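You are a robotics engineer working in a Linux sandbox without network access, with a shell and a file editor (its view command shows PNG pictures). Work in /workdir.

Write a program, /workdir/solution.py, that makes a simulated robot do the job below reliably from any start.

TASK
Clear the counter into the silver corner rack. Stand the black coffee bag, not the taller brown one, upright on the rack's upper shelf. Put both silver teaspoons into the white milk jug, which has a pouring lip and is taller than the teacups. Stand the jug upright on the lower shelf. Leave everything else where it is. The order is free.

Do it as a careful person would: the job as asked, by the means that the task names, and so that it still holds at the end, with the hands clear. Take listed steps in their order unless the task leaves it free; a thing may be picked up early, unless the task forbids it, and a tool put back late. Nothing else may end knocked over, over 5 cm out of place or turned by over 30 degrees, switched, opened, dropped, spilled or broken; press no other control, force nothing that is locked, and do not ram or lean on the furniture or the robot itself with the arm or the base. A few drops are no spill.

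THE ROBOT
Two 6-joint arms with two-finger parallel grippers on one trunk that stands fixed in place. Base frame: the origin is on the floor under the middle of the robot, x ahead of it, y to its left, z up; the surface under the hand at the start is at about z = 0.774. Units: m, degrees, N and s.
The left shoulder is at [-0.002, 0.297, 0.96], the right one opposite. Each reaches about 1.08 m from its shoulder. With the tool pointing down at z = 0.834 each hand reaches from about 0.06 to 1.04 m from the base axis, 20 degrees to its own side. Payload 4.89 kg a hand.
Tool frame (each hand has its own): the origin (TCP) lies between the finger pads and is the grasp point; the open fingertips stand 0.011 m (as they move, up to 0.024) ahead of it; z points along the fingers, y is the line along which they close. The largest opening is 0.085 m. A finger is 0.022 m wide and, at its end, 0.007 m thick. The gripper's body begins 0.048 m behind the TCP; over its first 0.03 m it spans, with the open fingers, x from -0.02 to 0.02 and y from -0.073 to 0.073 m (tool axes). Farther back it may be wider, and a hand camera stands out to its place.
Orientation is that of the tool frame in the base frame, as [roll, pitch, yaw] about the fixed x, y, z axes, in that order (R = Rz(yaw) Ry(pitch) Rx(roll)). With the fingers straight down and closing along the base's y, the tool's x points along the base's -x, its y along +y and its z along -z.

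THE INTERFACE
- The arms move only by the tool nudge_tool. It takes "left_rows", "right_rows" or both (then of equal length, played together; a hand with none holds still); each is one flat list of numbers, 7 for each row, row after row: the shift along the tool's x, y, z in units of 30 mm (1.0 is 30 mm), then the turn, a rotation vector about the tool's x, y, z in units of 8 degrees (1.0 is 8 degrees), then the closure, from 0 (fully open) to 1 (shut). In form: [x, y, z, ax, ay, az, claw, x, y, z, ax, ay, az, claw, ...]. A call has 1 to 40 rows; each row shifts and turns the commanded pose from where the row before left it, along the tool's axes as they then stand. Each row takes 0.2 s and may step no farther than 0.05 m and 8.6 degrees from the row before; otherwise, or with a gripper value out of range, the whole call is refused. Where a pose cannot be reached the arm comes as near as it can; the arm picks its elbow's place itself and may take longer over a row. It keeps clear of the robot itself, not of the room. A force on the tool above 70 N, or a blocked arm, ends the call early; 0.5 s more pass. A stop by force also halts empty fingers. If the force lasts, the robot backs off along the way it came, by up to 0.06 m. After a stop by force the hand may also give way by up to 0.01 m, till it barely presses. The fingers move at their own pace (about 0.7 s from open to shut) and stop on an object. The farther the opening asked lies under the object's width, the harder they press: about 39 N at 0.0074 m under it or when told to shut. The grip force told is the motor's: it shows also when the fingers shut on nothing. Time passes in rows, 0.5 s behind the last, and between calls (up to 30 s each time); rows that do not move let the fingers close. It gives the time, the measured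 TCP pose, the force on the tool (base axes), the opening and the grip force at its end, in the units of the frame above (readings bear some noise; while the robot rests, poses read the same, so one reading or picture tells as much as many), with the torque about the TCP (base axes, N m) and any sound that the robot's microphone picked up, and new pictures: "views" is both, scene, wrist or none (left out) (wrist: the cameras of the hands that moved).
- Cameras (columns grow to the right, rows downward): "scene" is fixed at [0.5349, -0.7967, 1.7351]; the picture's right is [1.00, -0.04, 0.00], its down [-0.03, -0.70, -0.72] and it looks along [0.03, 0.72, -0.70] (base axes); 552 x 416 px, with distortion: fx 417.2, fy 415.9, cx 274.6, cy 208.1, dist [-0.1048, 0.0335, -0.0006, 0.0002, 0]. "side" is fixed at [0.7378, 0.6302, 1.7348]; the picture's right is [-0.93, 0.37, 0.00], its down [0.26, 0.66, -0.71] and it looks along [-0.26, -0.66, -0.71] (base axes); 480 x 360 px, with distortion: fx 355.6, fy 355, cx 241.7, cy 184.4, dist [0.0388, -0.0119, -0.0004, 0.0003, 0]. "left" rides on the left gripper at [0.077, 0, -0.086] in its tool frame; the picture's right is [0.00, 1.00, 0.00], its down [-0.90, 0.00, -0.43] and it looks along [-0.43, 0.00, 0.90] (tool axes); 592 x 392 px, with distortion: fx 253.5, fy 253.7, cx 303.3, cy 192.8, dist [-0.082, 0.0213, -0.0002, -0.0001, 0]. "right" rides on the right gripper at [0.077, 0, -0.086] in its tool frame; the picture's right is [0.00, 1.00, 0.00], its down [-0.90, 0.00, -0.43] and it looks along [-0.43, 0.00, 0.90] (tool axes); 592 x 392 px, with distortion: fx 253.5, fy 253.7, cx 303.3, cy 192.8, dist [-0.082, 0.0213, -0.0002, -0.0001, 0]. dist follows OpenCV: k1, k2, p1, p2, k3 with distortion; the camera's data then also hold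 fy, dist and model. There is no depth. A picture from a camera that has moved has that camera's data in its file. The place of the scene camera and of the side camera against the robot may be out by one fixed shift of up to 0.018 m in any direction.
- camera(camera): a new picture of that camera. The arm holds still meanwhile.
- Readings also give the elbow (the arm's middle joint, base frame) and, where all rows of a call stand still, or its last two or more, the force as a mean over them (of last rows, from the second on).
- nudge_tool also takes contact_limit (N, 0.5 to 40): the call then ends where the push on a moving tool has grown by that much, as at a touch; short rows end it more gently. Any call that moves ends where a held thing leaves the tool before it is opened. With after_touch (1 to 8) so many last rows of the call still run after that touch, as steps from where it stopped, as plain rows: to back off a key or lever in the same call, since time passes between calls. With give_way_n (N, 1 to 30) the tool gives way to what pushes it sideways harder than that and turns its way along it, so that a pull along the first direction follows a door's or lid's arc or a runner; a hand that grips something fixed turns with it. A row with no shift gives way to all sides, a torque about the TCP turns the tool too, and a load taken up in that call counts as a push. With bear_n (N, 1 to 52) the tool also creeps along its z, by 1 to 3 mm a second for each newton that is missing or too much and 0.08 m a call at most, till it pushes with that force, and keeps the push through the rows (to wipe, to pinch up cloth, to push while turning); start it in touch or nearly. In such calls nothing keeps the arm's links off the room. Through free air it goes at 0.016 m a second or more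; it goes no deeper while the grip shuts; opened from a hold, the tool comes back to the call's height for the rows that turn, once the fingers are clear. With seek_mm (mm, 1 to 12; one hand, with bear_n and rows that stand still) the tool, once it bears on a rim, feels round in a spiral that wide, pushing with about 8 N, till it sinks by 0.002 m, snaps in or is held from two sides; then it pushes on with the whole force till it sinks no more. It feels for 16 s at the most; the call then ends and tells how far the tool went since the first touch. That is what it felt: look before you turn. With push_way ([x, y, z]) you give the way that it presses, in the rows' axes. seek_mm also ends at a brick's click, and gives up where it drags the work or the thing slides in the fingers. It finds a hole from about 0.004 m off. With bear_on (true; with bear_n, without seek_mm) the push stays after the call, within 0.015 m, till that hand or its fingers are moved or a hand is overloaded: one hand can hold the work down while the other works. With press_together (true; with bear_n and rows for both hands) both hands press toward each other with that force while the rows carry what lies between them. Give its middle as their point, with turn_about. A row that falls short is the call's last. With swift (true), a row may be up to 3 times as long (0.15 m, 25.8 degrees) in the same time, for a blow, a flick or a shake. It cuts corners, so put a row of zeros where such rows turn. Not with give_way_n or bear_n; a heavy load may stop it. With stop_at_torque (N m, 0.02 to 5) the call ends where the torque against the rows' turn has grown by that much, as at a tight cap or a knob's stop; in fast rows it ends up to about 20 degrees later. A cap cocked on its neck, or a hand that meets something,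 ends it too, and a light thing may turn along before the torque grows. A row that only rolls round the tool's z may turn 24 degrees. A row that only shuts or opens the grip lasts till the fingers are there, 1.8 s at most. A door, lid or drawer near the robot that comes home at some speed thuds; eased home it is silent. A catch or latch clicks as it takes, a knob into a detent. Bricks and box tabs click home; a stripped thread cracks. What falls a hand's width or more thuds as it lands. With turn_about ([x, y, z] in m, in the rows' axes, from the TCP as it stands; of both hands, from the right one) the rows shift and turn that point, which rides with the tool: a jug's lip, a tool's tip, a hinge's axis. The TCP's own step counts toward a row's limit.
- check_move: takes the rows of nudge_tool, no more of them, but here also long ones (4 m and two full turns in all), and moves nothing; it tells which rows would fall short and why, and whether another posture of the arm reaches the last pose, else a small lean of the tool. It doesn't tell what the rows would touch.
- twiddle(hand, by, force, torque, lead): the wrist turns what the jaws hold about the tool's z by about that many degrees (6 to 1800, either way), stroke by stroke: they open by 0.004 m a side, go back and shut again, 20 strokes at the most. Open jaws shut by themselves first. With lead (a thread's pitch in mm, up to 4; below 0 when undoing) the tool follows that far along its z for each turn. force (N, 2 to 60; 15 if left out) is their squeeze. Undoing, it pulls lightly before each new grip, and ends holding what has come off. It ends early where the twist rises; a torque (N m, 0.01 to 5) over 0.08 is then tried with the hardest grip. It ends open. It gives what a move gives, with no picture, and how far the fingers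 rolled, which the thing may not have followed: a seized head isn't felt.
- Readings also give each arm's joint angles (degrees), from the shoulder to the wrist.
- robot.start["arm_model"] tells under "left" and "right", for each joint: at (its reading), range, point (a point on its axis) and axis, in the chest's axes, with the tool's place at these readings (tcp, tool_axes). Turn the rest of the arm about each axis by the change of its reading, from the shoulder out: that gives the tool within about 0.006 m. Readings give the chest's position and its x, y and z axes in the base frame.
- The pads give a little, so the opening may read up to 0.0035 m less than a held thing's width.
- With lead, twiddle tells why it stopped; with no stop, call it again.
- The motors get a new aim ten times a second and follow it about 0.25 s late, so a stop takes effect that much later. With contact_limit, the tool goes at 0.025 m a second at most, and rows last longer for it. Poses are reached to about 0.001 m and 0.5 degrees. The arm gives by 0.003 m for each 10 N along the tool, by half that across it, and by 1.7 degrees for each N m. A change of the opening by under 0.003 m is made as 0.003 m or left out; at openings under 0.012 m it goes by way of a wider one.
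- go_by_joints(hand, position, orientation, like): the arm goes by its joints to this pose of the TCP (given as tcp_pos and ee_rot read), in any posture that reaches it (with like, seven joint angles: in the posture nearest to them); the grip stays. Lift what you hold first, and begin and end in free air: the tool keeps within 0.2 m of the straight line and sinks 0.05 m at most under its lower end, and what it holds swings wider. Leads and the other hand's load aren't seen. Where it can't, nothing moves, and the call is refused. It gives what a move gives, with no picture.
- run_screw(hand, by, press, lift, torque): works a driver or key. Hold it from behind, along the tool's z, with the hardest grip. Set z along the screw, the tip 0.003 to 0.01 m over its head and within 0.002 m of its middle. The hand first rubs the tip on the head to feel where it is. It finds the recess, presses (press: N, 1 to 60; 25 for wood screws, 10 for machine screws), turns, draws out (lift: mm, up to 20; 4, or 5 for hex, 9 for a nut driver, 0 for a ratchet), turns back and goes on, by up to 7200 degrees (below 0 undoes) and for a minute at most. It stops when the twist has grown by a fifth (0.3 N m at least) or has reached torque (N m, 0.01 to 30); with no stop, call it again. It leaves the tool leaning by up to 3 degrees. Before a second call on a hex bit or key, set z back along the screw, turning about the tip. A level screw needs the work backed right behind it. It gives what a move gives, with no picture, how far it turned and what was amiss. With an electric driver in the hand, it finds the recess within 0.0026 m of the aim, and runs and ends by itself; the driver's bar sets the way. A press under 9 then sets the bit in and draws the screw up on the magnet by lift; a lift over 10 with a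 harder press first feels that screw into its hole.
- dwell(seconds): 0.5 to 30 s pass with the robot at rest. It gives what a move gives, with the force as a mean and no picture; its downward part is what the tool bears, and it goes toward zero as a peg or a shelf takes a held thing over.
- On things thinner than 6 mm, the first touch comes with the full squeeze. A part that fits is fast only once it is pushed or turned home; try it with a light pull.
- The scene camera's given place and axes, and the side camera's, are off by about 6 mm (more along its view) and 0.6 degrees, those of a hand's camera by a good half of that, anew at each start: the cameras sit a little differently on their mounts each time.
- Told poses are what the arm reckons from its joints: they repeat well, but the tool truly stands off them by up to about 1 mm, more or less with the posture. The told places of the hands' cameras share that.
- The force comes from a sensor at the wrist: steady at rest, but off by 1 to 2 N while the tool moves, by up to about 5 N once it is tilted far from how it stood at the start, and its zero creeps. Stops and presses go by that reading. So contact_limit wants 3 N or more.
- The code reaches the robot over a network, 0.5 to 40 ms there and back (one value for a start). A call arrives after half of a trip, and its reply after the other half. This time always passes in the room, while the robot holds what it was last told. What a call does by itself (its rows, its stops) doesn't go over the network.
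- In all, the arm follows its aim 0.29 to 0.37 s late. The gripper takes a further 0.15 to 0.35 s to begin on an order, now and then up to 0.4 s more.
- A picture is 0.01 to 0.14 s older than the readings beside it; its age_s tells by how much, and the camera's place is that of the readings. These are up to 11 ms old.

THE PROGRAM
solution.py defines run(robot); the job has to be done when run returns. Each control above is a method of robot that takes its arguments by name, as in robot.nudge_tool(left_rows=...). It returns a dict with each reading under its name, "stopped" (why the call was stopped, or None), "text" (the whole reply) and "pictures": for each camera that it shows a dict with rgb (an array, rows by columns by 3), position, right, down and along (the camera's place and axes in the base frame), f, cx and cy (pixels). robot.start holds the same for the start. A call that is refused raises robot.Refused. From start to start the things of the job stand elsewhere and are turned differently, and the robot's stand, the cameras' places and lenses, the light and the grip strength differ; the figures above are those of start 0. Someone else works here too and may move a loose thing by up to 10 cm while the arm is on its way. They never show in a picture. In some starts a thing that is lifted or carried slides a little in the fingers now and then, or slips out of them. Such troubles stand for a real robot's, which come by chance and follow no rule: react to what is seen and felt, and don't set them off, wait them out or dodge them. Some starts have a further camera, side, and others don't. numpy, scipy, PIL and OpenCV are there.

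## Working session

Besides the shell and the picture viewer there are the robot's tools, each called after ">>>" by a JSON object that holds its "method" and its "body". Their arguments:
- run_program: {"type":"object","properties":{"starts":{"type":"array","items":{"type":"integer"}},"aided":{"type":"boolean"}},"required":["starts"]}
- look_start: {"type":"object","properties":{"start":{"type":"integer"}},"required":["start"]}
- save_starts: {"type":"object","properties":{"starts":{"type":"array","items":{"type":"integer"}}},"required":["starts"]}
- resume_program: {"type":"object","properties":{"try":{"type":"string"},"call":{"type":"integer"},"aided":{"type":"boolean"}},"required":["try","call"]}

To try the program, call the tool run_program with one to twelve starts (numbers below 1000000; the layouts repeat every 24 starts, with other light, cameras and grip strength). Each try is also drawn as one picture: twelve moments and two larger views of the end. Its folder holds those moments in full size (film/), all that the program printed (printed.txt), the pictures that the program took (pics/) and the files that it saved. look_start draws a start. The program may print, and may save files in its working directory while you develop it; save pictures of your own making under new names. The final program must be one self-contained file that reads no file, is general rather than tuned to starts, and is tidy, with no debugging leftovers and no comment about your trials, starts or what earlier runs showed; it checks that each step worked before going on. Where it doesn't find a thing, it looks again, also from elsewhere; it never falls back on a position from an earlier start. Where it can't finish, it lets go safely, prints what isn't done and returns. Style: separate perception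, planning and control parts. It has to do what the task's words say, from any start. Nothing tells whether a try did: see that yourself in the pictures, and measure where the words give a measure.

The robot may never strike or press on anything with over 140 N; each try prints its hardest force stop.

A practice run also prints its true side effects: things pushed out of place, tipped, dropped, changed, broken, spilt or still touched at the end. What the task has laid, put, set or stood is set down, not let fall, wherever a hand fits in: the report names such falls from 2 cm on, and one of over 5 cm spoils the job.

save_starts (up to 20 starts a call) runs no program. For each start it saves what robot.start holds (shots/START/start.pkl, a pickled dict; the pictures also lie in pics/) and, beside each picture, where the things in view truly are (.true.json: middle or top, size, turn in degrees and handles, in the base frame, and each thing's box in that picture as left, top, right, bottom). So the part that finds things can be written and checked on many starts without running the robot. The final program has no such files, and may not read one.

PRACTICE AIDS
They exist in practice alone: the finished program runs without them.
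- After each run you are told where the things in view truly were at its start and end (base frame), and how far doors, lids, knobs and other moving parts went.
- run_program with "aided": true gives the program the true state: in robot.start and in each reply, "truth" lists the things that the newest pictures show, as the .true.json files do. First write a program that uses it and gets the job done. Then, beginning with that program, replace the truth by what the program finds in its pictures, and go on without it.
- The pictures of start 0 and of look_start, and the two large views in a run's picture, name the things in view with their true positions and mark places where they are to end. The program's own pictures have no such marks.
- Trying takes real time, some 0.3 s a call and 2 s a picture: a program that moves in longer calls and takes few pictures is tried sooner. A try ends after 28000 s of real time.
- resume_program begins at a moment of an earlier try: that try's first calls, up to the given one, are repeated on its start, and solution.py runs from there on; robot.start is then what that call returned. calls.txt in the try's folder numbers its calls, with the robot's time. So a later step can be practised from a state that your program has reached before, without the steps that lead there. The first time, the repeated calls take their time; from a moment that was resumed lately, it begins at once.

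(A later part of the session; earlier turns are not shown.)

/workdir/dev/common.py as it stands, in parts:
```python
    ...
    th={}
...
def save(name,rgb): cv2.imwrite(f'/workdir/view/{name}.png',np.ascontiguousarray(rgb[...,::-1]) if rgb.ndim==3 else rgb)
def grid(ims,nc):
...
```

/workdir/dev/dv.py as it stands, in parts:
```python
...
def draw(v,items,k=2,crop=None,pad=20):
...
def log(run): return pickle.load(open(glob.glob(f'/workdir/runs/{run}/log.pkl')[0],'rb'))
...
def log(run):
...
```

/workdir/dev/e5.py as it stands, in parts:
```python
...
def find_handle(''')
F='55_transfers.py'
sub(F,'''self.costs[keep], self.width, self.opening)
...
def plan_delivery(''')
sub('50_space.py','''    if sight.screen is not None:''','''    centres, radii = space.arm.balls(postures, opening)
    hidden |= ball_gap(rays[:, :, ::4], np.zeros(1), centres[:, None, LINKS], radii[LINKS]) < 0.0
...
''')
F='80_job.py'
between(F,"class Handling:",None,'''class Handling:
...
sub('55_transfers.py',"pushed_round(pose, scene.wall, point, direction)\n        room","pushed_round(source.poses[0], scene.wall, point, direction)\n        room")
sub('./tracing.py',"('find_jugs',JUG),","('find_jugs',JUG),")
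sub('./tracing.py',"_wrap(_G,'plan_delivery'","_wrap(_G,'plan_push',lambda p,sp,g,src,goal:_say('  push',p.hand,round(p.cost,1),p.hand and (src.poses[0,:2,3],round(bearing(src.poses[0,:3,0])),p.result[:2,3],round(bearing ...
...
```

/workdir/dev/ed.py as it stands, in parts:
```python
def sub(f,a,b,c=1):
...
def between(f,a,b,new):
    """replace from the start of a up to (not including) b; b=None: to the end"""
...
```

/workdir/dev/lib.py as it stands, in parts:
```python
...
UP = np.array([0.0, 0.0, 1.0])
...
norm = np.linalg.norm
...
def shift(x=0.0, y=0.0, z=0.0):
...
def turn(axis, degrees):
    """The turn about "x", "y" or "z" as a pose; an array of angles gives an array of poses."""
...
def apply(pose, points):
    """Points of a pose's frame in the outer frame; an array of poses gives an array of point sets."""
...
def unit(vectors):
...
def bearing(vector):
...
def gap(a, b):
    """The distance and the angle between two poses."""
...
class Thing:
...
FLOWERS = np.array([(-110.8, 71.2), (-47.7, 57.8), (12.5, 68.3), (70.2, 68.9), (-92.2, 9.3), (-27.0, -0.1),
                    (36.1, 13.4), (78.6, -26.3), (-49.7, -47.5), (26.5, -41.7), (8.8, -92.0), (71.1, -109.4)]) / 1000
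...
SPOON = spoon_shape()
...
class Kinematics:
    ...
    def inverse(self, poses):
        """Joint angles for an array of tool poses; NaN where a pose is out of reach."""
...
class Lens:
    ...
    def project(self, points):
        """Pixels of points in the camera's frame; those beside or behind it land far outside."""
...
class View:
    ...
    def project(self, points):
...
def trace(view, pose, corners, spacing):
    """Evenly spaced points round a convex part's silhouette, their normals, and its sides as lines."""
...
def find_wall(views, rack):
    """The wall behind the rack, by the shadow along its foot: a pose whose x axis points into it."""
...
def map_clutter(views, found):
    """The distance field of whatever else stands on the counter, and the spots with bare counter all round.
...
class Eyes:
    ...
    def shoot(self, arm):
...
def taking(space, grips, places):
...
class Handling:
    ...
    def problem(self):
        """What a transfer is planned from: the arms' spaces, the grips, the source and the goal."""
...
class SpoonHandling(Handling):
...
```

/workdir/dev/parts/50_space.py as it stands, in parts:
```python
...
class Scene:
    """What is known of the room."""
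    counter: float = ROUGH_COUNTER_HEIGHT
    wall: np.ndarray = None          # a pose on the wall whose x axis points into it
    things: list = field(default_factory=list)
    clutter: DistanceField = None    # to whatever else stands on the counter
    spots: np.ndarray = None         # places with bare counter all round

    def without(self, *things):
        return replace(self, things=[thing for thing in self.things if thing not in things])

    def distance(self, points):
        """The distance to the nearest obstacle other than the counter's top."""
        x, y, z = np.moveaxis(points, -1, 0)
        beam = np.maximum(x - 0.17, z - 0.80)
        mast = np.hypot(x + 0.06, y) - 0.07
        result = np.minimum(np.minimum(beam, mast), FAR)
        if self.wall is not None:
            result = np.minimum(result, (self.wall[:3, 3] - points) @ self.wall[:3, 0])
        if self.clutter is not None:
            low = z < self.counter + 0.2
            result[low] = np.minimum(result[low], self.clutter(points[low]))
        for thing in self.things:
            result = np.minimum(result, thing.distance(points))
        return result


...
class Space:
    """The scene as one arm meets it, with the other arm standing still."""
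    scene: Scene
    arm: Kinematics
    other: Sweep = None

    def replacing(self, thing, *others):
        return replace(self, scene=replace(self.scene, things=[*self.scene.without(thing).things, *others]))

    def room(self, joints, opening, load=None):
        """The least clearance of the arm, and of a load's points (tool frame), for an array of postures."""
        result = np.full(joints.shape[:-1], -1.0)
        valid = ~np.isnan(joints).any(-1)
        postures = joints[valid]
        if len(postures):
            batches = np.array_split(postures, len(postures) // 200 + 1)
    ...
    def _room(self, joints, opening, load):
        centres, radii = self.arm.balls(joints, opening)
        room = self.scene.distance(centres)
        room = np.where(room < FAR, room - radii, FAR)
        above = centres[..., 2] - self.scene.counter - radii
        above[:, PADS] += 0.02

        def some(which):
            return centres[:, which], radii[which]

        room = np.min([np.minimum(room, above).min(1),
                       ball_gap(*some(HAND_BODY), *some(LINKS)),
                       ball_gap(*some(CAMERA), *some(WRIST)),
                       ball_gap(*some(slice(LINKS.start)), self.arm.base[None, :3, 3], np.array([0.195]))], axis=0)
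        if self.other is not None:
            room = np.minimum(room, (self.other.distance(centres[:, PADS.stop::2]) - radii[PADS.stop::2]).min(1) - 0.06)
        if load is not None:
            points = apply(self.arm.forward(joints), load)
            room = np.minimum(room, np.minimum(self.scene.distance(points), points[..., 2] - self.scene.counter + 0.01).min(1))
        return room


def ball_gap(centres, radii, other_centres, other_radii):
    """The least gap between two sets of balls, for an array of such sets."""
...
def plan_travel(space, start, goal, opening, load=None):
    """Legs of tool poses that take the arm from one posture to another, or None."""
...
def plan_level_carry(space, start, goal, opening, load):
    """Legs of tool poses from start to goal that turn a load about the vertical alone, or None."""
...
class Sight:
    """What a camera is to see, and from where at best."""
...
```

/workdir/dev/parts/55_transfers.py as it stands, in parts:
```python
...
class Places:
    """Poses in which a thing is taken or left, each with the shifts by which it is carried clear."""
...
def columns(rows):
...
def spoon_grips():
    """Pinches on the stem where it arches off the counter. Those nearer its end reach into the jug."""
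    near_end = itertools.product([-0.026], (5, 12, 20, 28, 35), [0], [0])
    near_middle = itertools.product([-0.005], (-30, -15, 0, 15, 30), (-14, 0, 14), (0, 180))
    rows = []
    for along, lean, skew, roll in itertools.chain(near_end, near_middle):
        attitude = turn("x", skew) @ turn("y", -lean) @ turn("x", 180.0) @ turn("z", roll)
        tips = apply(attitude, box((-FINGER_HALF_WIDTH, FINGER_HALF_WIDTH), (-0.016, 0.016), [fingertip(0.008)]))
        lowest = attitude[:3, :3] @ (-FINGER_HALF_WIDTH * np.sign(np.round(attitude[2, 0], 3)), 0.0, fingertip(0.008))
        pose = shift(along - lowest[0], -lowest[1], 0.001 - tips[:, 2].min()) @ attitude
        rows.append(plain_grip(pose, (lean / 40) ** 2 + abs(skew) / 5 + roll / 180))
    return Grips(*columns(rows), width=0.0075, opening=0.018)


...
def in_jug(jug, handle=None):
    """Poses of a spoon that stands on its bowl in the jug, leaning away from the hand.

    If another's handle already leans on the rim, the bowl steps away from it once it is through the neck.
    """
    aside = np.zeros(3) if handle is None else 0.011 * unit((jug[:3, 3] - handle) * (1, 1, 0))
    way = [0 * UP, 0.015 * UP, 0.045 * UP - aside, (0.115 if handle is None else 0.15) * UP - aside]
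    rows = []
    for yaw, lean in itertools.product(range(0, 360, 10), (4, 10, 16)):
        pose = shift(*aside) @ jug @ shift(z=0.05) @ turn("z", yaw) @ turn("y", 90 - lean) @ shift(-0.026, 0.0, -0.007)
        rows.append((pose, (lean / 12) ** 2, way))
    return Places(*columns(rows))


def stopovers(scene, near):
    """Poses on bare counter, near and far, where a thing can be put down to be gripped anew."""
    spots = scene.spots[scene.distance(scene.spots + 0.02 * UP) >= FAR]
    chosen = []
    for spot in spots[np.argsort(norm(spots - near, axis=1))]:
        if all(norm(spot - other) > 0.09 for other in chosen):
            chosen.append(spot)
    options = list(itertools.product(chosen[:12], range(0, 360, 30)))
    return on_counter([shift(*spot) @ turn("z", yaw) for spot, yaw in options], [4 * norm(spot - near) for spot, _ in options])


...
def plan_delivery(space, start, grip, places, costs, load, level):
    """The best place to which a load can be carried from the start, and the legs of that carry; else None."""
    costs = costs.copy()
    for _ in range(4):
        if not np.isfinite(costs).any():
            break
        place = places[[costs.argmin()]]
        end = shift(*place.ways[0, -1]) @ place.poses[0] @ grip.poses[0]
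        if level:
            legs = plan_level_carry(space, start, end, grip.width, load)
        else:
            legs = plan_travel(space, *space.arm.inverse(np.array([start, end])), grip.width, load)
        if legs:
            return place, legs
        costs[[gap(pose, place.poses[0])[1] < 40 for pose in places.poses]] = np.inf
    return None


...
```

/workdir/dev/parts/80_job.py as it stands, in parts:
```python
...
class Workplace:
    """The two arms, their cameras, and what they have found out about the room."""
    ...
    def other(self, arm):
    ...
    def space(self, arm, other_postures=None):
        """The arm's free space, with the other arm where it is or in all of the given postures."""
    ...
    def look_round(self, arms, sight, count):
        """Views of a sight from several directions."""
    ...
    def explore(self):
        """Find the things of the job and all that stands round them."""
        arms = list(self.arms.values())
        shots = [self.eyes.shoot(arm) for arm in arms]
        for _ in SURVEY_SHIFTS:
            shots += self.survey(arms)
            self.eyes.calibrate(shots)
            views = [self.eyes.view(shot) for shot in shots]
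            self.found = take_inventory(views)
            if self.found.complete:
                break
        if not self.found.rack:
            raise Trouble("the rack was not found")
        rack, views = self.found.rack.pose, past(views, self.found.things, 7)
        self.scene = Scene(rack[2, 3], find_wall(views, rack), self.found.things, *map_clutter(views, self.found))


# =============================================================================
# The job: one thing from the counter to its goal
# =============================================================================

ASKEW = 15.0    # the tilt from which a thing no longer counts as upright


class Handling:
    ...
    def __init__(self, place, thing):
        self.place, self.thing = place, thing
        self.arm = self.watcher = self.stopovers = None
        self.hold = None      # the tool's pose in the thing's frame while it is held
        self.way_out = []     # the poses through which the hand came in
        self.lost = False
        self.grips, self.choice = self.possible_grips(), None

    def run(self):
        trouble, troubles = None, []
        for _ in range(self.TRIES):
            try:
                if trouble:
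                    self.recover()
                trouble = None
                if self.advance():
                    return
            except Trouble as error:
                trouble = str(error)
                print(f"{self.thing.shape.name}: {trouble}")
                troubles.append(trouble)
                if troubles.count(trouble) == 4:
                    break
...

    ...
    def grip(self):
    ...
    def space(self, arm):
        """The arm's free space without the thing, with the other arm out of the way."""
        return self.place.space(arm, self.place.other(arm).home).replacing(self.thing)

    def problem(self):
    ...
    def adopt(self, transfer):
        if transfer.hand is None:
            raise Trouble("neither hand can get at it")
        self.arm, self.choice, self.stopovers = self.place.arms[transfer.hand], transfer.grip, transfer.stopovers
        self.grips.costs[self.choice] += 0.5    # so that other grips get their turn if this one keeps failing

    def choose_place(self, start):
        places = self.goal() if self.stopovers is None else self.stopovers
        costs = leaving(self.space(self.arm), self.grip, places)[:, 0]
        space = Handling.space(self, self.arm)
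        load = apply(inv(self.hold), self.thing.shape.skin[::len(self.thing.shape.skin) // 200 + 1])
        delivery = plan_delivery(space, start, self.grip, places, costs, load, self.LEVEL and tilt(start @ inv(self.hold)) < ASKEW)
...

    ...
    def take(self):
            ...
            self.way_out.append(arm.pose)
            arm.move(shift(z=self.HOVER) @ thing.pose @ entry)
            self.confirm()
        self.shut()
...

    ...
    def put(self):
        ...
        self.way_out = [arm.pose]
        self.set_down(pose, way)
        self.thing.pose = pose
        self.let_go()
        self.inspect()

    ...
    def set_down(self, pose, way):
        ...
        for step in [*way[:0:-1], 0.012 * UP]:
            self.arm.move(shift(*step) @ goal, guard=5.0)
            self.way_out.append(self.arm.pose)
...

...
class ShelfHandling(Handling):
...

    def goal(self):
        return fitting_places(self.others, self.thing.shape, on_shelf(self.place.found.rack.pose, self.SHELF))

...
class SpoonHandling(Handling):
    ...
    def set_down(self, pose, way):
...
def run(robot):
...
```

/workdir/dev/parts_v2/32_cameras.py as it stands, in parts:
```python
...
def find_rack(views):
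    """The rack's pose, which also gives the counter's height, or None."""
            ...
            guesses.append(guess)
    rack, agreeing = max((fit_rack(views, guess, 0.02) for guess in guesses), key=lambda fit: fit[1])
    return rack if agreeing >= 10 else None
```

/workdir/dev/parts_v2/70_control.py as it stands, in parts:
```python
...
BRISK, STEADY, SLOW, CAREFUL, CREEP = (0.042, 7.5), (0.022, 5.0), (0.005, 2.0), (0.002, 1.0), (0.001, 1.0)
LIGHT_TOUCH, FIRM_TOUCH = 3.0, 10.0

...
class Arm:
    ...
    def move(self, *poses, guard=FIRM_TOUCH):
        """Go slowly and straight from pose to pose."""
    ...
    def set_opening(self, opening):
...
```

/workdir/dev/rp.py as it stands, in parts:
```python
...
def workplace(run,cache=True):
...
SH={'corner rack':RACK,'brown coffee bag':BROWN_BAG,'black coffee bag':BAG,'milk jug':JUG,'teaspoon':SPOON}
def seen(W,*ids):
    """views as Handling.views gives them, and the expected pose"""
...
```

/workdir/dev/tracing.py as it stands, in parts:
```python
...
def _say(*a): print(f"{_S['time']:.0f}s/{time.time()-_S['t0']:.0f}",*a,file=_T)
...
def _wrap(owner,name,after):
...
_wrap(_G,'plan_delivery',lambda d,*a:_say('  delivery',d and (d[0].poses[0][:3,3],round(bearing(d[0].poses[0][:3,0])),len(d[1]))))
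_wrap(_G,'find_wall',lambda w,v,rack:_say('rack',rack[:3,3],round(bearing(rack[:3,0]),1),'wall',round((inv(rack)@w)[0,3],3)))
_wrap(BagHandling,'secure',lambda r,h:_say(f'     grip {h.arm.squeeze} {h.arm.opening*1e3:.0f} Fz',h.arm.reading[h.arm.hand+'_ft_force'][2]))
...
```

>>> {"method": "run_program", "body": {"starts": [96,100,102,106,107,108,110,111,112,97], "aided": true}}

```text
start 96: the program ran to its end; ended at 456 s after 207 calls; force stops 0; side effects: none; picture: runs/028_start96/film.png
truly, at the start (base frame, m): coffee bag middle [0.8, -0.383, 0.88], turned 26.0 degrees; corner rack upper shelf top [0.852, -0.065, 1.027], turned -91.0 degrees; teaspoon middle [0.349, 0.082, 0.771], turned 30.0 degrees; milk jug middle [0.519, -0.068, 0.814], turned -165.0 degrees; teaspoon middle [0.297, 0.253, 0.771], turned -74.0 degrees; corner rack lower shelf top [0.852, -0.065, 0.777], turned -91.0 degrees
truly, at the end (base frame, m): coffee bag middle [0.834, -0.055, 1.141]; corner rack upper shelf top [0.852, -0.065, 1.027], turned -91.0 degrees; teaspoon middle [0.827, -0.082, 0.85], turned 174.0 degrees; milk jug middle [0.827, -0.095, 0.827], turned -44.0 degrees; teaspoon middle [0.829, -0.089, 0.852], turned 150.0 degrees; corner rack lower shelf top [0.852, -0.065, 0.777], turned -91.0 degrees
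truly, parts that move: kitchen scale tare button slides from 0 (shut) to 2 (open) mm: -0 at the start, -0 to -0 on the way, -0 at the end
black coffee bag: it has slid in the fingers
Done: the black coffee bag on the upper shelf.
teaspoon: stopped in row 9 (right hand): the held thing left the tool; the commanded pose is now the measured one
teaspoon: it is not where it was expected
Done: the first teaspoon in the jug.
Done: the second teaspoon in the jug.
Done: the jug on the lower shelf.

start 100: the program ran to its end; ended at 469 s after 206 calls; force stops 0; side effects: none; picture: runs/028_start100/film.png
truly, at the start (base frame, m): coffee bag middle [0.856, -0.315, 0.893], turned -179.0 degrees; corner rack upper shelf top [0.861, -0.055, 1.04], turned -93.0 degrees; teaspoon middle [0.327, -0.291, 0.784], turned -127.0 degrees; milk jug middle [0.483, -0.058, 0.827], turned 88.0 degrees; teaspoon middle [0.413, 0.117, 0.784], turned -40.0 degrees; corner rack lower shelf top [0.861, -0.055, 0.79], turned -93.0 degrees
truly, at the end (base frame, m): coffee bag middle [0.848, -0.159, 1.154]; corner rack upper shelf top [0.869, -0.07, 1.04], turned -104.0 degrees; teaspoon middle [0.853, -0.067, 0.865], turned -155.0 degrees; milk jug middle [0.852, -0.064, 0.84], turned 35.0 degrees; teaspoon middle [0.509, 0.259, 0.784], turned -103.0 degrees; corner rack lower shelf top [0.869, -0.07, 0.79], turned -104.0 degrees
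truly, parts that move: kitchen scale tare button slides from 0 (shut) to 2 (open) mm: -0 at the start, -0 to -0 on the way, -0 at the end
black coffee bag: it has slid in the fingers
black coffee bag: it is not where it was expected
Done: the black coffee bag on the upper shelf.
Done: the first teaspoon in the jug.
teaspoon: stopped in row 21 (right hand): the held thing left the tool; the commanded pose is now the measured one
teaspoon: stopped in row 15 (left hand): the held thing left the tool; the commanded pose is now the measured one
teaspoon: it is not where it was expected
teaspoon: neither hand can get at it
teaspoon: neither hand can get at it
teaspoon: neither hand can get at it
teaspoon: neither hand can get at it
Not done: the second teaspoon in the jug (neither hand can get at it).
Done: the jug on the lower shelf.

start 102: the program ran to its end; ended at 488 s after 211 calls; force stops 0; side effects: none; picture: runs/028_start102/film.png
truly, at the start (base frame, m): coffee bag middle [0.833, -0.299, 0.898], turned 7.0 degrees; corner rack upper shelf top [0.853, 0.032, 1.045], turned -86.0 degrees; teaspoon middle [0.365, -0.139, 0.789], turned -155.0 degrees; milk jug middle [0.525, 0.043, 0.832], turned -15.0 degrees; teaspoon middle [0.366, 0.34, 0.789], turned 144.0 degrees; corner rack lower shelf top [0.853, 0.032, 0.795], turned -86.0 degrees
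truly, at the end (base frame, m): coffee bag middle [0.834, 0.047, 1.159]; corner rack upper shelf top [0.853, 0.032, 1.045], turned -86.0 degrees; teaspoon middle [0.818, -0.025, 0.87], turned 85.0 degrees; milk jug middle [0.835, 0.0, 0.845], turned 21.0 degrees; teaspoon middle [0.821, -0.019, 0.868], turned 108.0 degrees; corner rack lower shelf top [0.853, 0.032, 0.795], turned -86.0 degrees
truly, parts that move: kitchen scale tare button slides from 0 (shut) to 2 (open) mm: -0 at the start, -0 to -0 on the way, -0 at the end
Done: the black coffee bag on the upper shelf.
Done: the first teaspoon in the jug.
teaspoon: stopped in row 6 (left hand): the held thing left the tool; the commanded pose is now the measured one
teaspoon: stopped in row 9 (left hand): the held thing left the tool; the commanded pose is now the measured one
teaspoon: it has slid in the fingers
teaspoon: it does not go in
teaspoon: it does not go in
Done: the second teaspoon in the jug.
Done: the jug on the lower shelf.

start 106: the program ran to its end; ended at 774 s after 360 calls; force stops 0; side effects: none; picture: runs/028_start106/film.png
truly, at the start (base frame, m): coffee bag middle [0.876, -0.265, 0.886], turned 22.0 degrees; corner rack upper shelf top [0.879, 0.004, 1.033], turned -89.0 degrees; teaspoon middle [0.298, -0.126, 0.777], turned 70.0 degrees; milk jug middle [0.593, 0.131, 0.82], turned 49.0 degrees; teaspoon middle [0.291, 0.399, 0.777], turned -46.0 degrees; corner rack lower shelf top [0.879, 0.004, 0.783], turned -89.0 degrees
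truly, at the end (base frame, m): coffee bag middle [0.863, 0.019, 1.147]; corner rack upper shelf top [0.879, 0.004, 1.033], turned -89.0 degrees; teaspoon middle [0.849, -0.053, 0.86], turned 86.0 degrees; milk jug middle [0.859, -0.028, 0.833], turned 20.0 degrees; teaspoon middle [0.82, -0.039, 0.857], turned 41.0 degrees; corner rack lower shelf top [0.879, 0.004, 0.783], turned -89.0 degrees
truly, parts that move: crockery cupboard door turns from 0 (shut) to 90 (open) degrees: 0 at the start, 0 to 0 on the way, 0 at the end; kitchen scale tare button slides from 0 (shut) to 2 (open) mm: -0 at the start, -0 to -0 on the way, -0 at the end
Done: the black coffee bag on the upper shelf.
teaspoon: stopped in row 11 (left hand): the held thing left the tool; the commanded pose is now the measured one
teaspoon: it is not where it was expected
teaspoon: it has slid in the fingers
teaspoon: it has slid in the fingers
Done: the first teaspoon in the jug.
teaspoon: the right arm fell short
teaspoon: stopped in row 11 (right hand): the held thing left the tool; the commanded pose is now the measured one
teaspoon: stopped in row 12 (right hand): the held thing left the tool; the commanded pose is now the measured one
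teaspoon: stopped in row 14 (left hand): the held thing left the tool; the commanded pose is now the measured one
teaspoon: it is not where it was expected
teaspoon: the left arm finds no way back
Done: the second teaspoon in the jug.
Done: the jug on the lower shelf.

start 107: the program ran to its end; ended at 466 s after 202 calls; force stops 0; side effects: none; picture: runs/028_start107/film.png
truly, at the start (base frame, m): coffee bag middle [0.936, -0.311, 0.896], turned 54.0 degrees; corner rack upper shelf top [0.889, -0.056, 1.043], turned -92.0 degrees; teaspoon middle [0.366, -0.136, 0.787], turned -170.0 degrees; milk jug middle [0.631, 0.041, 0.83], turned -21.0 degrees; teaspoon middle [0.466, 0.332, 0.787], turned 149.0 degrees; corner rack lower shelf top [0.889, -0.056, 0.793], turned -92.0 degrees
truly, at the end (base frame, m): coffee bag middle [0.871, -0.059, 1.157]; corner rack upper shelf top [0.889, -0.056, 1.043], turned -92.0 degrees; teaspoon middle [0.852, -0.104, 0.866], turned 86.0 degrees; milk jug middle [0.871, -0.088, 0.843], turned 11.0 degrees; teaspoon middle [0.516, -0.04, 0.787], turned 30.0 degrees; corner rack lower shelf top [0.889, -0.056, 0.793], turned -92.0 degrees
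truly, parts that move: kitchen scale tare button slides from 0 (shut) to 2 (open) mm: -0 at the start, -0 to -0 on the way, -0 at the end
black coffee bag: it has slid in the fingers
Done: the black coffee bag on the upper shelf.
teaspoon: it is not where it was expected
Done: the first teaspoon in the jug.
teaspoon: it does not go in
teaspoon: it does not go in
teaspoon: it does not go in
teaspoon: it does not go in
Not done: the second teaspoon in the jug (it does not go in).
Done: the jug on the lower shelf.

start 108: the program ran to its end; ended at 427 s after 191 calls; force stops 0; side effects: none; picture: runs/028_start108/film.png
truly, at the start (base frame, m): coffee bag middle [0.93, -0.192, 0.895], turned 56.0 degrees; corner rack upper shelf top [0.91, 0.061, 1.042], turned -87.0 degrees; teaspoon middle [0.345, 0.013, 0.786], turned 38.0 degrees; milk jug middle [0.662, 0.162, 0.829], turned 136.0 degrees; teaspoon middle [0.361, 0.192, 0.786], turned 115.0 degrees; corner rack lower shelf top [0.91, 0.061, 0.792], turned -87.0 degrees
truly, at the end (base frame, m): coffee bag middle [0.889, 0.071, 1.156]; corner rack upper shelf top [0.91, 0.061, 1.042], turned -87.0 degrees; teaspoon middle [0.874, 0.002, 0.865], turned 111.0 degrees; milk jug middle [0.874, 0.04, 0.842], turned 97.0 degrees; teaspoon middle [0.894, 0.021, 0.868], turned -157.0 degrees; corner rack lower shelf top [0.91, 0.061, 0.792], turned -87.0 degrees
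truly, parts that move: kitchen scale tare button slides from 0 (shut) to 2 (open) mm: -0 at the start, -0 to -0 on the way, -0 at the end
Done: the black coffee bag on the upper shelf.
teaspoon: stopped in row 12 (left hand): the held thing left the tool; the commanded pose is now the measured one
Done: the first teaspoon in the jug.
Done: the second teaspoon in the jug.
Done: the jug on the lower shelf.

start 110: the program ran to its end; ended at 390 s after 166 calls; force stops 0; side effects: none; picture: runs/028_start110/film.png
truly, at the start (base frame, m): coffee bag middle [0.816, -0.322, 0.899], turned -176.0 degrees; corner rack upper shelf top [0.851, -0.08, 1.046], turned -91.0 degrees; teaspoon middle [0.285, 0.045, 0.79], turned -136.0 degrees; milk jug middle [0.59, 0.049, 0.833], turned -15.0 degrees; teaspoon middle [0.429, 0.326, 0.79], turned 60.0 degrees; corner rack lower shelf top [0.851, -0.08, 0.796], turned -91.0 degrees
truly, at the end (base frame, m): coffee bag middle [0.857, -0.097, 1.16]; corner rack upper shelf top [0.851, -0.08, 1.046], turned -91.0 degrees; teaspoon middle [0.812, -0.133, 0.871], turned 92.0 degrees; milk jug middle [0.83, -0.113, 0.846], turned 10.0 degrees; teaspoon middle [0.818, -0.128, 0.869], turned 97.0 degrees; corner rack lower shelf top [0.851, -0.08, 0.796], turned -91.0 degrees
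truly, parts that move: kitchen scale tare button slides from 0 (shut) to 2 (open) mm: -0 at the start, -0 to -0 on the way, -0 at the end
Done: the black coffee bag on the upper shelf.
Done: the first teaspoon in the jug.
Done: the second teaspoon in the jug.
Done: the jug on the lower shelf.

start 111: the program ran to its end; ended at 423 s after 185 calls; force stops 0; side effects: none; picture: runs/028_start111/film.png
truly, at the start (base frame, m): coffee bag middle [0.842, -0.362, 0.881], turned 165.0 degrees; corner rack upper shelf top [0.9, -0.077, 1.029], turned -93.0 degrees; teaspoon middle [0.348, -0.256, 0.773], turned 75.0 degrees; milk jug middle [0.616, -0.059, 0.815], turned 2.0 degrees; teaspoon middle [0.469, 0.192, 0.773], turned 165.0 degrees; corner rack lower shelf top [0.9, -0.077, 0.779], turned -93.0 degrees
truly, at the end (base frame, m): coffee bag middle [0.913, -0.108, 1.143]; corner rack upper shelf top [0.9, -0.077, 1.029], turned -93.0 degrees; teaspoon middle [0.883, -0.114, 0.854], turned 166.0 degrees; milk jug middle [0.883, -0.115, 0.829], turned -11.0 degrees; teaspoon middle [0.858, -0.128, 0.854], turned 105.0 degrees; corner rack lower shelf top [0.9, -0.077, 0.779], turned -93.0 degrees
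truly, parts that move: kitchen scale tare button slides from 0 (shut) to 2 (open) mm: -0 at the start, -0 to -0 on the way, -0 at the end
Done: the black coffee bag on the upper shelf.
Done: the first teaspoon in the jug.
teaspoon: it is not where it was expected
Done: the second teaspoon in the jug.
Done: the jug on the lower shelf.

start 112: the program ran to its end; ended at 333 s after 142 calls; force stops 0; side effects: none; picture: runs/028_start112/film.png
truly, at the start (base frame, m): coffee bag middle [0.916, -0.259, 0.886], turned 36.0 degrees; corner rack upper shelf top [0.859, -0.007, 1.033], turned -91.0 degrees; teaspoon middle [0.291, -0.273, 0.777], turned -170.0 degrees; milk jug middle [0.518, 0.174, 0.82], turned 5.0 degrees; teaspoon middle [0.413, 0.312, 0.777], turned 71.0 degrees; corner rack lower shelf top [0.859, -0.007, 0.783], turned -91.0 degrees
truly, at the end (base frame, m): coffee bag middle [0.839, 0.004, 1.147]; corner rack upper shelf top [0.859, -0.007, 1.033], turned -91.0 degrees; teaspoon middle [0.825, -0.052, 0.854], turned 107.0 degrees; milk jug middle [0.836, -0.04, 0.833], turned 16.0 degrees; teaspoon middle [0.821, -0.061, 0.857], turned 97.0 degrees; corner rack lower shelf top [0.859, -0.007, 0.783], turned -91.0 degrees
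truly, parts that move: kitchen scale tare button slides from 0 (shut) to 2 (open) mm: -0 at the start, -0 to -0 on the way, -0 at the end
black coffee bag: it has slid in the fingers
Done: the black coffee bag on the upper shelf.
Done: the first teaspoon in the jug.
Done: the second teaspoon in the jug.
Done: the jug on the lower shelf.

start 97: the program ran to its end; ended at 607 s after 245 calls; force stops 0; side effects: none; picture: runs/028_start97/film.png
truly, at the start (base frame, m): coffee bag middle [0.941, -0.308, 0.895], turned -92.0 degrees; corner rack upper shelf top [0.86, -0.013, 1.043], turned -92.0 degrees; teaspoon middle [0.357, 0.114, 0.786], turned -117.0 degrees; milk jug middle [0.589, 0.114, 0.829], turned -49.0 degrees; teaspoon middle [0.475, 0.428, 0.786], turned 65.0 degrees; corner rack lower shelf top [0.86, -0.013, 0.793], turned -92.0 degrees
truly, at the end (base frame, m): coffee bag middle [0.868, -0.028, 1.157]; corner rack upper shelf top [0.86, -0.013, 1.043], turned -92.0 degrees; teaspoon middle [0.808, -0.04, 0.868], turned 31.0 degrees; milk jug middle [0.835, -0.044, 0.843], turned -49.0 degrees; teaspoon middle [0.816, -0.041, 0.866], turned 54.0 degrees; corner rack lower shelf top [0.86, -0.013, 0.793], turned -92.0 degrees
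truly, parts that move: kitchen scale tare button slides from 0 (shut) to 2 (open) mm: -0 at the start, -0 to -0 on the way, -0 at the end
Done: the black coffee bag on the upper shelf.
teaspoon: stopped in row 15 (right hand): the held thing left the tool; the commanded pose is now the measured one
Done: the first teaspoon in the jug.
teaspoon: stopped in row 13 (left hand): the held thing left the tool; the commanded pose is now the measured one
Done: the second teaspoon in the jug.
Done: the jug on the lower shelf.
```

```bash
cd /workdir/dev; S=bag W=110 ./tr.sh 28 100 | tail -17; S=teaspoon W=105 X=' spoon 0\.[4-9].* moved [0-9] ' ./tr.sh 28 107 | tail -26 | head -14
```

```text
95 delivery (([0.86 , -0.056, 1.04 ]), -154, 4)
106 grip 3.8 44 Fz -4.0
115 grip 2.8 43 Fz -2.9
115 #17 held 0.72/0.9 [13 -4 15 1 45 -6] [-2 9 1.] yaw 6 tilt None/46 top 0.208
115 TROUBLE it has slid in the fingers in look_ahead
119 grip 3.8 39 Fz -3.1
119 delivery (([0.841, -0.073, 1.04 ]), -139, 3)
121 grip 3.5 39 Fz -3.3
127 grip 4.0 39 Fz -3.9
127 #18 held 0.65/0.9 [10 -2 15 -0 46 -2] [-3 9 -4.] yaw 3 tilt None/5 top 0.230
135 stop 12 touch[2.3, -2.6, -0.9] 0.0392
136 grip 3.3 39 Fz -0.6
136 down dz 3.5 0.0392
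143 #19 bag 0.17/0.9 moved 17 [29 70 -2] yaw -64 top 0.226
143 TROUBLE it is not where it was expected in inspect
157 #22 find_bags ['0.38/3.0 [0.855 -0.151 1.04 ] 144']
157 #22 bag 0.51/3.0 moved 4 [0 7 -2] yaw 4 top 0.227
287 stop 17 touch [2.3, 1.6, 3.3] 0.0076
288 stop 3 touch [1.9, 1.8, 2.4] 0.0076
288 TROUBLE it does not go in in set_down
293 delivery (([0.616, 0.049, 0.857]), 58, 1)
294 #43 jug 0.57/1.0 moved 0 [-1 1 -1] yaw 2
294 #45 held 0.42/1.0 [-0 -0 -1 -0 3 0] [1 0 -1.] yaw -4 tilt 89/86
308 stop 15 touch [2.3, 1.4, 2.1] 0.0076
309 stop 2 touch [2.0, 1.5, 2.4] 0.0076
309 TROUBLE it does not go in in set_down
314 delivery (([0.616, 0.049, 0.857]), 58, 1)
315 #46 jug 0.55/1.0 moved 0 [-1 1 -1] yaw 2
315 #48 held 0.42/1.0 [-2 -0 -2 0 5 0] [1 0 -1.] yaw 3 tilt 86/84
329 stop 17 touch [2.6, 1.8, 2.6] 0.0076
330 stop 3 touch [2.3, 1.6, 2.6] 0.0076
```

```bash
cd /workdir/dev && for r in 28_start96 28_start97 28_start100 28_start102 28_start106 28_start108 27_start21; do S=teaspoon ./tr.sh ${r%_*} ${r#*start} | awk -v r=$r '/plan /{p=$3" "$5" "$6" "$7} / spoon 0/{$1=$2=$3=$5=$6=""; s=$0} /delivery/{d=$1} /stop.*left the tool/{print substr(r,9),"slip +"$1-d"s row",$3,p,s}' | sed -E 's/ +/ /g'; done
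```

```text
96 slip +7s row 9 right [-0.26 -0 -0.97] 0.58/1.0 [3 -1 -1] yaw -0
97 slip +8s row 15 right [0.57 -0 -0.82] 0.61/0.8 [5 3 0] yaw -5
97 slip +8s row 13 left [0.57 -0 -0.82] 0.61/1.0 [1 -2 -0] yaw 4
100 slip +12s row 21 right [0.09 -0 -1 0.61/1.0 [2 -0 0] yaw -0
100 slip +8s row 15 left [0.57 -0 -0.82] 0.63/0.9 [1 2 1] yaw -1 tilt 18/0
102 slip +6s row 6 left [0.57 -0 -0.82] 0.60/1.0 [2 -2 -0] yaw 3
102 slip +11s row 9 left [0.57 -0 -0.82] 0.65/1.0 [1 -1 -0] yaw 0 tilt 13/0
106 slip +3s row 11 left [0.57 -0 -0.82] 0.61/1.0 [-2 -2 1] yaw 4
106 slip +2s row 11 right [-0.5 -0 -0.87] 0.45/1.0 [6 0 1] yaw 0
106 slip +14s row 12 right [-0.5 -0 -0.87] 0.53/1.0 [4 0 1] yaw 0
106 slip +8s row 14 left [0.57 -0 -0.82] 0.62/0.9 [1 2 2] yaw -1 tilt 18/0
108 slip +12s row 12 left [0.57 -0 -0.82] 0.58/1.0 [2 -3 -1] yaw 4
21 slip +10s row 10 left [-0.5 -0 -0.87] 0.59/0.6 [3 0 -1] yaw 0
21 slip +7s row 12 left [0.57 -0 -0.82] 0.61/1.0 [5 -2 -1] yaw 4
```

```bash
cd /workdir/dev && cat > sl.py <<'E'
import glob,re,sys,collections,math
C=collections.defaultdict(lambda:[0,0]); per=[]
for pat in sys.argv[1:]:
  for f in sorted(glob.glob(f'/workdir/runs/0{pat}_*/trace.txt')):
    on=False; s=''; plans=[]
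    for l in open(f):
        if ' == ' in l: on='teaspoon' in l
        if not on: continue
        m=re.search(r'plan (\w+) ([\d.]+) \[(.*)\]',l)
        if m: plans.append((float(m[2]),round(math.degrees(math.acos(-float(m[3].split()[2]))))))
        if 'delivery' in l and plans:
            lean=plans[-1][1] if len(plans)<2 or plans[-2][0]<=10 or plans[-1][0]+4<plans[-2][0] else plans[-2][1]; plans=[]; C[lean][0]+=1; s+=f' {lean}'
        if 'stop' in l and 'left the tool' in l and 'TROUBLE' not in l: C[lean][1]+=1; s+='!'
    per.append(f.split('start')[1].split('/')[0]+':'+s)
print(' | '.join(per)); print(sorted(C.items()))
E
python sl.py 10 14 27 28
```

```text
10: | 11: 35 35 | 12: | 13: | 14: 15 35 35 | 2: | 3: | 5: 5 35 35 | 6: 35 35 | 7: | 8: | 9: | 13: | 19:! | 2: | 20: | 21: | 3: | 6: | 7: | 8: | 9: | 1: 35 14 35 | 13: 0 35 35 | 2: 35 35 | 20: 30 35 35 | 21: 35 30! 30 35! 35 | 3: 35 35 | 5: 0 35 35 | 7: 35 35 | 8: 35 35 | 9: 0 35 35 | 100: 35 0! 35! | 102: 35 35! 35! 35 | 106: 0 35! 28 30! 30! 35! 14 30 35 | 107: 35 35 | 108: 35! 35 0 35 | 110: 35 14 35 | 111: 14 35 35 | 112: 35 35 | 96: 14! 30 35 35 | 97: 35! 35 0 35! 35
[(0, [7, 1]), (5, [1, 0]), (14, [5, 1]), (15, [1, 0]), (28, [1, 0]), (30, [7, 3]), (35, [55, 10])]
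```

```bash
cd /workdir/dev && export OMP_NUM_THREADS=1 && cat > up.py <<'E'
"""up.py 28_100:17,18 ... : crops round the expected thing, turned upright -> view/a.png (env N size, PAD, C)"""
from rp import *
ims=[]; N=int(os.environ.get('N',230))
for a in sys.argv[1:]:
    r,ids=a.split(':'); W=workplace('%03d_start%s'%(int(r.split('_')[0]),r.split('_')[1]))
    for i in map(int,ids.split(',')):
        V,P=seen(W,i); v=V[0]; im=draw(v,[(SH[W.log[i]['what']],P,(0,255,0))],1,N,int(os.environ.get('PAD',25))); d=np.diff(v.project(np.array([P[:3,3],P[:3,3]+.03*UP])),axis=0)[0]
        ims.append(cv2.warpAffine(im,cv2.getRotationMatrix2D((N/2,N/2),bearing(d)+90,1),(N,N)))
save('a',grid(ims,int(os.environ.get('C',4))))
E
PAD=40 python up.py 28_100:17,18,19,-1 28_107:42,43,44,45; python - <<'E'
from dv import *
L=log('028_start100')
for i in(17,18,19,20): print(i,[(t['top'],t['yaw']) for t in L[i]['truth'] if 'upper' in t['name']][:1],L[i]['arms']['right'][0][:3,2:].T.round(2).tolist())
L=log('028_start107'); T=L[45]['truth']; print({(t['name'],*t['centre'],t['yaw'],t.get('tilt'),*t.get('handles',[[]])[0]) for t in T if t['name'] in('teaspoon','milk jug')})
E
S=teaspoon W=105 ./tr.sh 28 107 | grep handle
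```

```text
17 [([0.861, -0.055, 1.04], -93.0)] [[0.69, 0.38, -0.62], [0.84, -0.07, 1.21]]
18 [([0.861, -0.055, 1.04], -93.0)] [[0.76, 0.64, 0.13], [0.81, -0.1, 1.23]]
19 [([0.869, -0.07, 1.04], -104.0)] [[0.76, 0.64, 0.14], [0.73, -0.17, 1.14]]
20 [([0.869, -0.07, 1.04], -104.0)] [[0.76, 0.64, 0.14], [0.73, -0.17, 1.14]]
{('teaspoon', 0.614, 0.046, 1.007, 52.0, 89, 0.614, 0.045, 1.026), ('teaspoon', 0.608, 0.036, 0.853, 55.0, 69, 0.604, 0.03, 0.871), ('milk jug', 0.631, 0.041, 0.83, -22.0, 0, 0.681, 0.021, 0.843)}
234 #35 handle 0.53/2.0 [-4 7 -2] yaw -31 tilt 74/108
```

View /workdir/view/a.png

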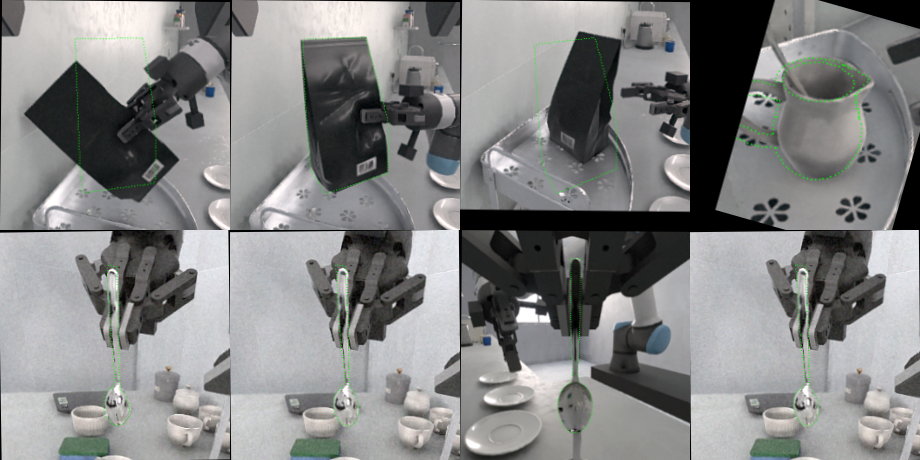

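```bash
cd /workdir/dev && S=teaspoon W=80 X=' spoon 0\.[4-9].* moved [0-9] | jug 0' ./tr.sh 28 102 | tail -19 | cut -d' ' -f2- | sed -E 's/\(\(\[.*\]\)//; s/#[0-9]+ //' | tr '\n' ';'; echo; S=teaspoon W=95 X=' jug 0' ./tr.sh 28 106 | grep -B2 -E "slid|short|no way|not where" | cut -d' ' -f2- | sed -E 's/\(\(\[.*\]\)//'; S=teaspoon W=95 ./tr.sh 28 100 96| grep -B2 -m2 -E "not where" | cut -d' ' -f2-
```

```text
held 0.46/1.1 [-0 0 5 -0 1 0] [2 3 1.] yaw 18 tilt 100/98;TROUBLE it has slid in the fingers in look_ahead/look_ahead;delivery , 63, 2);held 0.14/1.1 [4 -1 2 0 3 -0] [-3 2 6.] yaw -170 tilt 92/106;held 0.39/1.1 [3 -1 2 -0 -1 1] [0 0 1.] yaw 131 tilt 92/90;stop 18 touch [-0.6, 0.8, 1.3] 0.003;stop 2 touch [-0.7, 0.6, 1.5] 0.003;TROUBLE it does not go in in set_down;delivery , 63, 1);held 0.16/1.1 [8 -1 1 0 -4 -0] [-2 3 5.] yaw 147 tilt 92/106;held 0.42/1.1 [4 -1 3 -0 -1 1] [-0 -0 1.] yaw 63 tilt 92/90;stop 18 touch [-0.8, 0.9, 1.9] 0.003;stop 3 touch [-0.7, 0.5, 1.9] 0.003;TROUBLE it does not go in in set_down;delivery , 103, 2);held 0.18/1.5 [30 -5 23 0 51 0] [-42 -16 -5.] yaw 30 tilt 92/102;held 0.26/0.9 [5 -0 2 -0 -3 0] [-1 1 2.] yaw 13 tilt 92/90;down dz -0.5 0.003;handle 0.60/1.8 [-3 6 5] yaw 10 tilt 74/118;
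#34 spoon 0.75/1.0 moved 1 [1 -0 1] yaw 0
#35 spoon -0.00/1.0 moved 6 [-48 35 1] yaw 4 tilt 13/0
TROUBLE it is not where it was expected in take
--
#43 held 0.18/0.6 [0 -0 1 1 -4 -0] [1 1 1.] yaw -28 tilt 99/98
#43 held 0.28/0.7 [27 0 17 0 7 0] [-34 4 2.] yaw -96 tilt 99/98
TROUBLE it has slid in the fingers in look_ahead/look_ahead
--
#46 held 0.39/1.3 [5 -1 2 -0 -11 -0] [-1 1 -0.] yaw 4 tilt 108/107
#46 held 0.27/1.4 [-1 0 -0 -0 -10 1] [4 0 6.] yaw 66 tilt 108/89
TROUBLE it has slid in the fingers in look_ahead/look_ahead
--
stop 10 touch[0.1, 0.6, 0.0] 0.0185
delivery , -90, 1)
TROUBLE the right arm fell short in 
--
down dz 1.6 0.0027
#83 spoon 0.15/2.0 moved 15 [17 7 1] yaw 23
TROUBLE it is not where it was expected in inspect/inspect
--
plan None inf 
plan right 8.3 [-0.26 -0 -0.97]
TROUBLE the left arm finds no way back in take
#48 spoon 0.70/1.0 moved 2 [2 -1 0] yaw -3 tilt 13/0
#49 spoon 0.22/1.0 moved 5 [-68 0 0] yaw 1 tilt 13/0
TROUBLE it is not where it was expected in take
--
down dz -2.1 0.0027
#34 spoon 0.25/2.0 moved 3 [4 -5 -1] yaw -20 tilt 5/0
TROUBLE it is not where it was expected in inspect/inspect
```

```bash
cd /workdir/dev && export OMP_NUM_THREADS=1 && cat > t51.py <<'E'
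from rp import *
W=workplace('028_start100'); i=[i for i,e in enumerate(W.log) if e['what']=='teaspoon'][-1]; V,P=seen(W,i)
th=Thing(SPOON,P); W.scene.things=[t for t in W.scene.things if t.shape is not SPOON]+[th]; h=SpoonHandling(W,th); sp,G,src,goal=h.problem()
print((W.scene.clutter(apply(P,[(x,0,.005) for x in(-.07,-.05,-.026,-.005,.015,.05)]))*1e3).round(),[taking(s,G,src).min() for s in sp.values()])
c=W.scene.clutter; idx=np.argwhere(c.values<=0); pts=c.origin+c.step*idx; pts=pts[norm(pts-P[:3,3],axis=1)<.15]; im=draw(V[0],[(SPOON,P,(0,255,0))],2)
top=pts[np.r_[np.diff(pts[:,2])<=0,True]]
for p in V[0].project(top): cv2.circle(im,tuple(np.int32(p*2).tolist()),1,(255,0,0),-1)
x,y=np.int32(V[0].project(P[:3,3])*2); save('a',im[max(y-150,0):y+150,x-180:x+180])
E
python t51.py
```

```text
[42. 32. 18. 11. 15. 21.] [np.float64(inf), np.float64(inf)]
```

View /workdir/view/a.png

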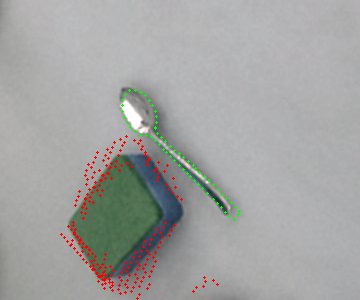

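```bash
cd /workdir/dev && export OMP_NUM_THREADS=1 && cat > e6.py <<'E'
from ed import *
F='55_transfers.py'
sub(F,"    near_middle = itertools.product([-0.005], (-30, -15, 0, 15, 30), (-14, 0, 14), (0, 180))\n","""    near_middle = itertools.product([-0.005], (-30, -15, 0, 15, 30), (-14, 0, 14), (0, 180))
    at_need = itertools.product((-0.034, 0.012), (-20, 0, 20), (-14, 14), (0, 180))
""")
sub(F,"itertools.chain(near_end, near_middle)","itertools.chain(near_end, near_middle, at_need)")
sub(F,"abs(skew) / 5 + roll / 180))","abs(skew) * (0.3 + 10 * abs(along + 0.005)) + roll / 180))")
between(F,"    If another's handle already","def stopovers",'''    If another's handle already leans on the rim, the hand does not come from that side,
    and the bowl steps away from it once it is through the neck.
    """
    away = np.zeros(3) if handle is None else unit((jug[:3, 3] - handle) * (1, 1, 0))
    aside = 0.011 * away
    way = [0 * UP, 0.015 * UP, 0.045 * UP - aside, (0.115 if handle is None else 0.15) * UP - aside]
    rows = []
    for yaw, lean in itertools.product(range(0, 360, 10), (4, 10, 16)):
        pose = shift(*aside) @ jug @ shift(z=0.05) @ turn("z", yaw) @ turn("y", 90 - lean) @ shift(-0.026, 0.0, -0.007)
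        over_handle = max(-away @ pose[:3, 2], 0.0)
        if over_handle < 0.7:
            rows.append((pose, (lean / 12) ** 2 + 4 * over_handle, way))
    return Places(*columns(rows))


''')
F='50_space.py'
sub(F,"""    spots: np.ndarray = None         # places with bare counter all round
""","""    spots: np.ndarray = None         # places with bare counter all round
    leeway: float = 0.0              # how much smaller the clutter is taken to be than it seems
""")
sub(F,"self.clutter(points[low]))","self.clutter(points[low]) + self.leeway)")
sub(F,"""    other: Sweep = None

""","""    other: Sweep = None
    wary: bool = False    # a load is not carried over the clutter

""")
sub(F,"""points[..., 2] - self.scene.counter + 0.01).min(1))
""","""points[..., 2] - self.scene.counter + 0.01).min(1))
            if self.wary:
                points[..., 2] = self.scene.counter + 0.01
                room = np.minimum(room, self.scene.clutter(points).min(1) + 0.015)
""")
F='55_transfers.py'
sub(F,"""        if level:
            legs = plan_level_carry(space, start, end, grip.width, load)
        else:
            legs = plan_travel(space, *space.arm.inverse(np.array([start, end])), grip.width, load)
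        if legs:
            return place, legs
""","""        for allowed in (replace(space, wary=True), space):
            if level:
                legs = plan_level_carry(allowed, start, end, grip.width, load)
            else:
                legs = plan_travel(allowed, *space.arm.inverse(np.array([start, end])), grip.width, load)
            if legs:
                return place, legs
""")
F='80_job.py'
sub(F,"""        self.lost = False
        self.grips""","""        self.lost = False
        self.leeway = 0.0     # how close it has had to come to the clutter
        self.tried = []       # the poses in which it would not be set down
        self.grips""")
sub(F,"""        return self.place.space(arm, self.place.other(arm).home).replacing(self.thing)
""","""        return replace(self.place.space(arm, self.place.other(arm).home), scene=replace(self.others, leeway=self.leeway))
""")
sub(F,"""        if transfer.hand is None:
""","""        if transfer.hand is None:
            self.leeway += 0.007
""")
sub(F,"""self.grip, places)[:, 0]
""","""self.grip, places)[:, 0]
        costs += [5 * sum(gap(pose, tried)[1] < 25 for tried in self.tried) for pose in places.poses]
""")
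sub(F,"""        self.set_down(pose, way)
        self.thing.pose = pose
""","""        self.tried.append(pose)
        self.set_down(pose, way)
        self.thing.pose = self.tried.pop()
""")
sub(F,"thing.pose @ entry)\n","thing.pose @ entry, guard=GENTLE_TOUCH if self.leeway else FIRM_TOUCH)\n")
sub(F,"guard=5.0","guard=GENTLE_TOUCH")
sub('70_control.py',"LIGHT_TOUCH, FIRM_TOUCH = 3.0, 10.0","LIGHT_TOUCH, GENTLE_TOUCH, FIRM_TOUCH = 3.0, 5.0, 10.0")
sub(F,"""        self.scene = Scene(rack[2, 3], find_wall(views, rack), self.found.things, *map_clutter(views, self.found))
""","""        self.scene = Scene(rack[2, 3], find_wall(views, rack), self.found.things, *map_clutter(views, self.found))

    def check_rack(self):
        \"\"\"The rack stands loose, so its pose is taken anew.\"\"\"
        rack = self.found.rack
        marks = apply(rack.pose, np.c_[FLOWERS, np.full(len(FLOWERS), 0.03)])
        pose = find_rack(self.look_round(list(self.arms.values()), Sight(marks, 0.45, 45), 3))
        if pose is not None and abs(pose[2, 3] - self.scene.counter) < 0.005:
            rack.pose = shift(z=self.scene.counter - pose[2, 3]) @ pose
""")
sub(F,"""    def goal(self):
        return stopovers(self.others, self.thing.middle) if self.fallen""","""    def run(self):
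        self.place.check_rack()
        super().run()

    def goal(self):
        return stopovers(self.others, self.thing.middle) if self.fallen""")
sub('32_cameras.py',"key=lambda fit: fit[1])","key=lambda fit: fit[1], default=(None, 0))")
sub('./tracing.py',"_wrap(_G,'find_wall'","_wrap(_G,'find_rack',lambda r,v:_say('  find_rack',len(v),r is not None and (r[:3,3],round(bearing(r[:3,0])-90,1))))\n_wrap(_G,'find_wall'")
E
python e6.py; awk '$2>126 && $2<144' /workdir/runs/028_start100/calls.txt | tr '\n' ';'; cat > x6.py <<'E'

def _run(robot):
    W=Workplace(robot); a=W.arms['right']; H=a.pose; R=turn('z',bearing(H[:3,2]))[:3,:3]
    def look(n):
        W.eyes.shoot(W.arms['left']); T=_S['truth']; b=[t for t in T if t['name']=='coffee bag' and 'size' not in t][0]
        _say(n,np.round((a.pose-H)[:3,3]@R*1e3),'bag',np.round((b['centre']-H[:3,3])@R*1e3),[t['yaw'] for t in T if 'upper' in t['name']][:1],a.reading['right_ft_force'])
    look('held'); a.set_opening(.085); look('open')
    for k,(back,up) in enumerate(((.02,.0),(.04,.0),(.06,0.),(.09,0))):
        a.move(shift(*-back*R[:,0]+up*UP)@H); look(k)
E
./build.sh tracing.py x6.py
```

```text
53 127.0 s dwell;54 127.0 s camera;55 128.4 s nudge_tool;56 132.1 s nudge_tool;57 135.1 s nudge_tool;58 136.2 s dwell;59 138.1 s nudge_tool;60 143.2 s nudge_tool;61 143.2 s camera;
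```

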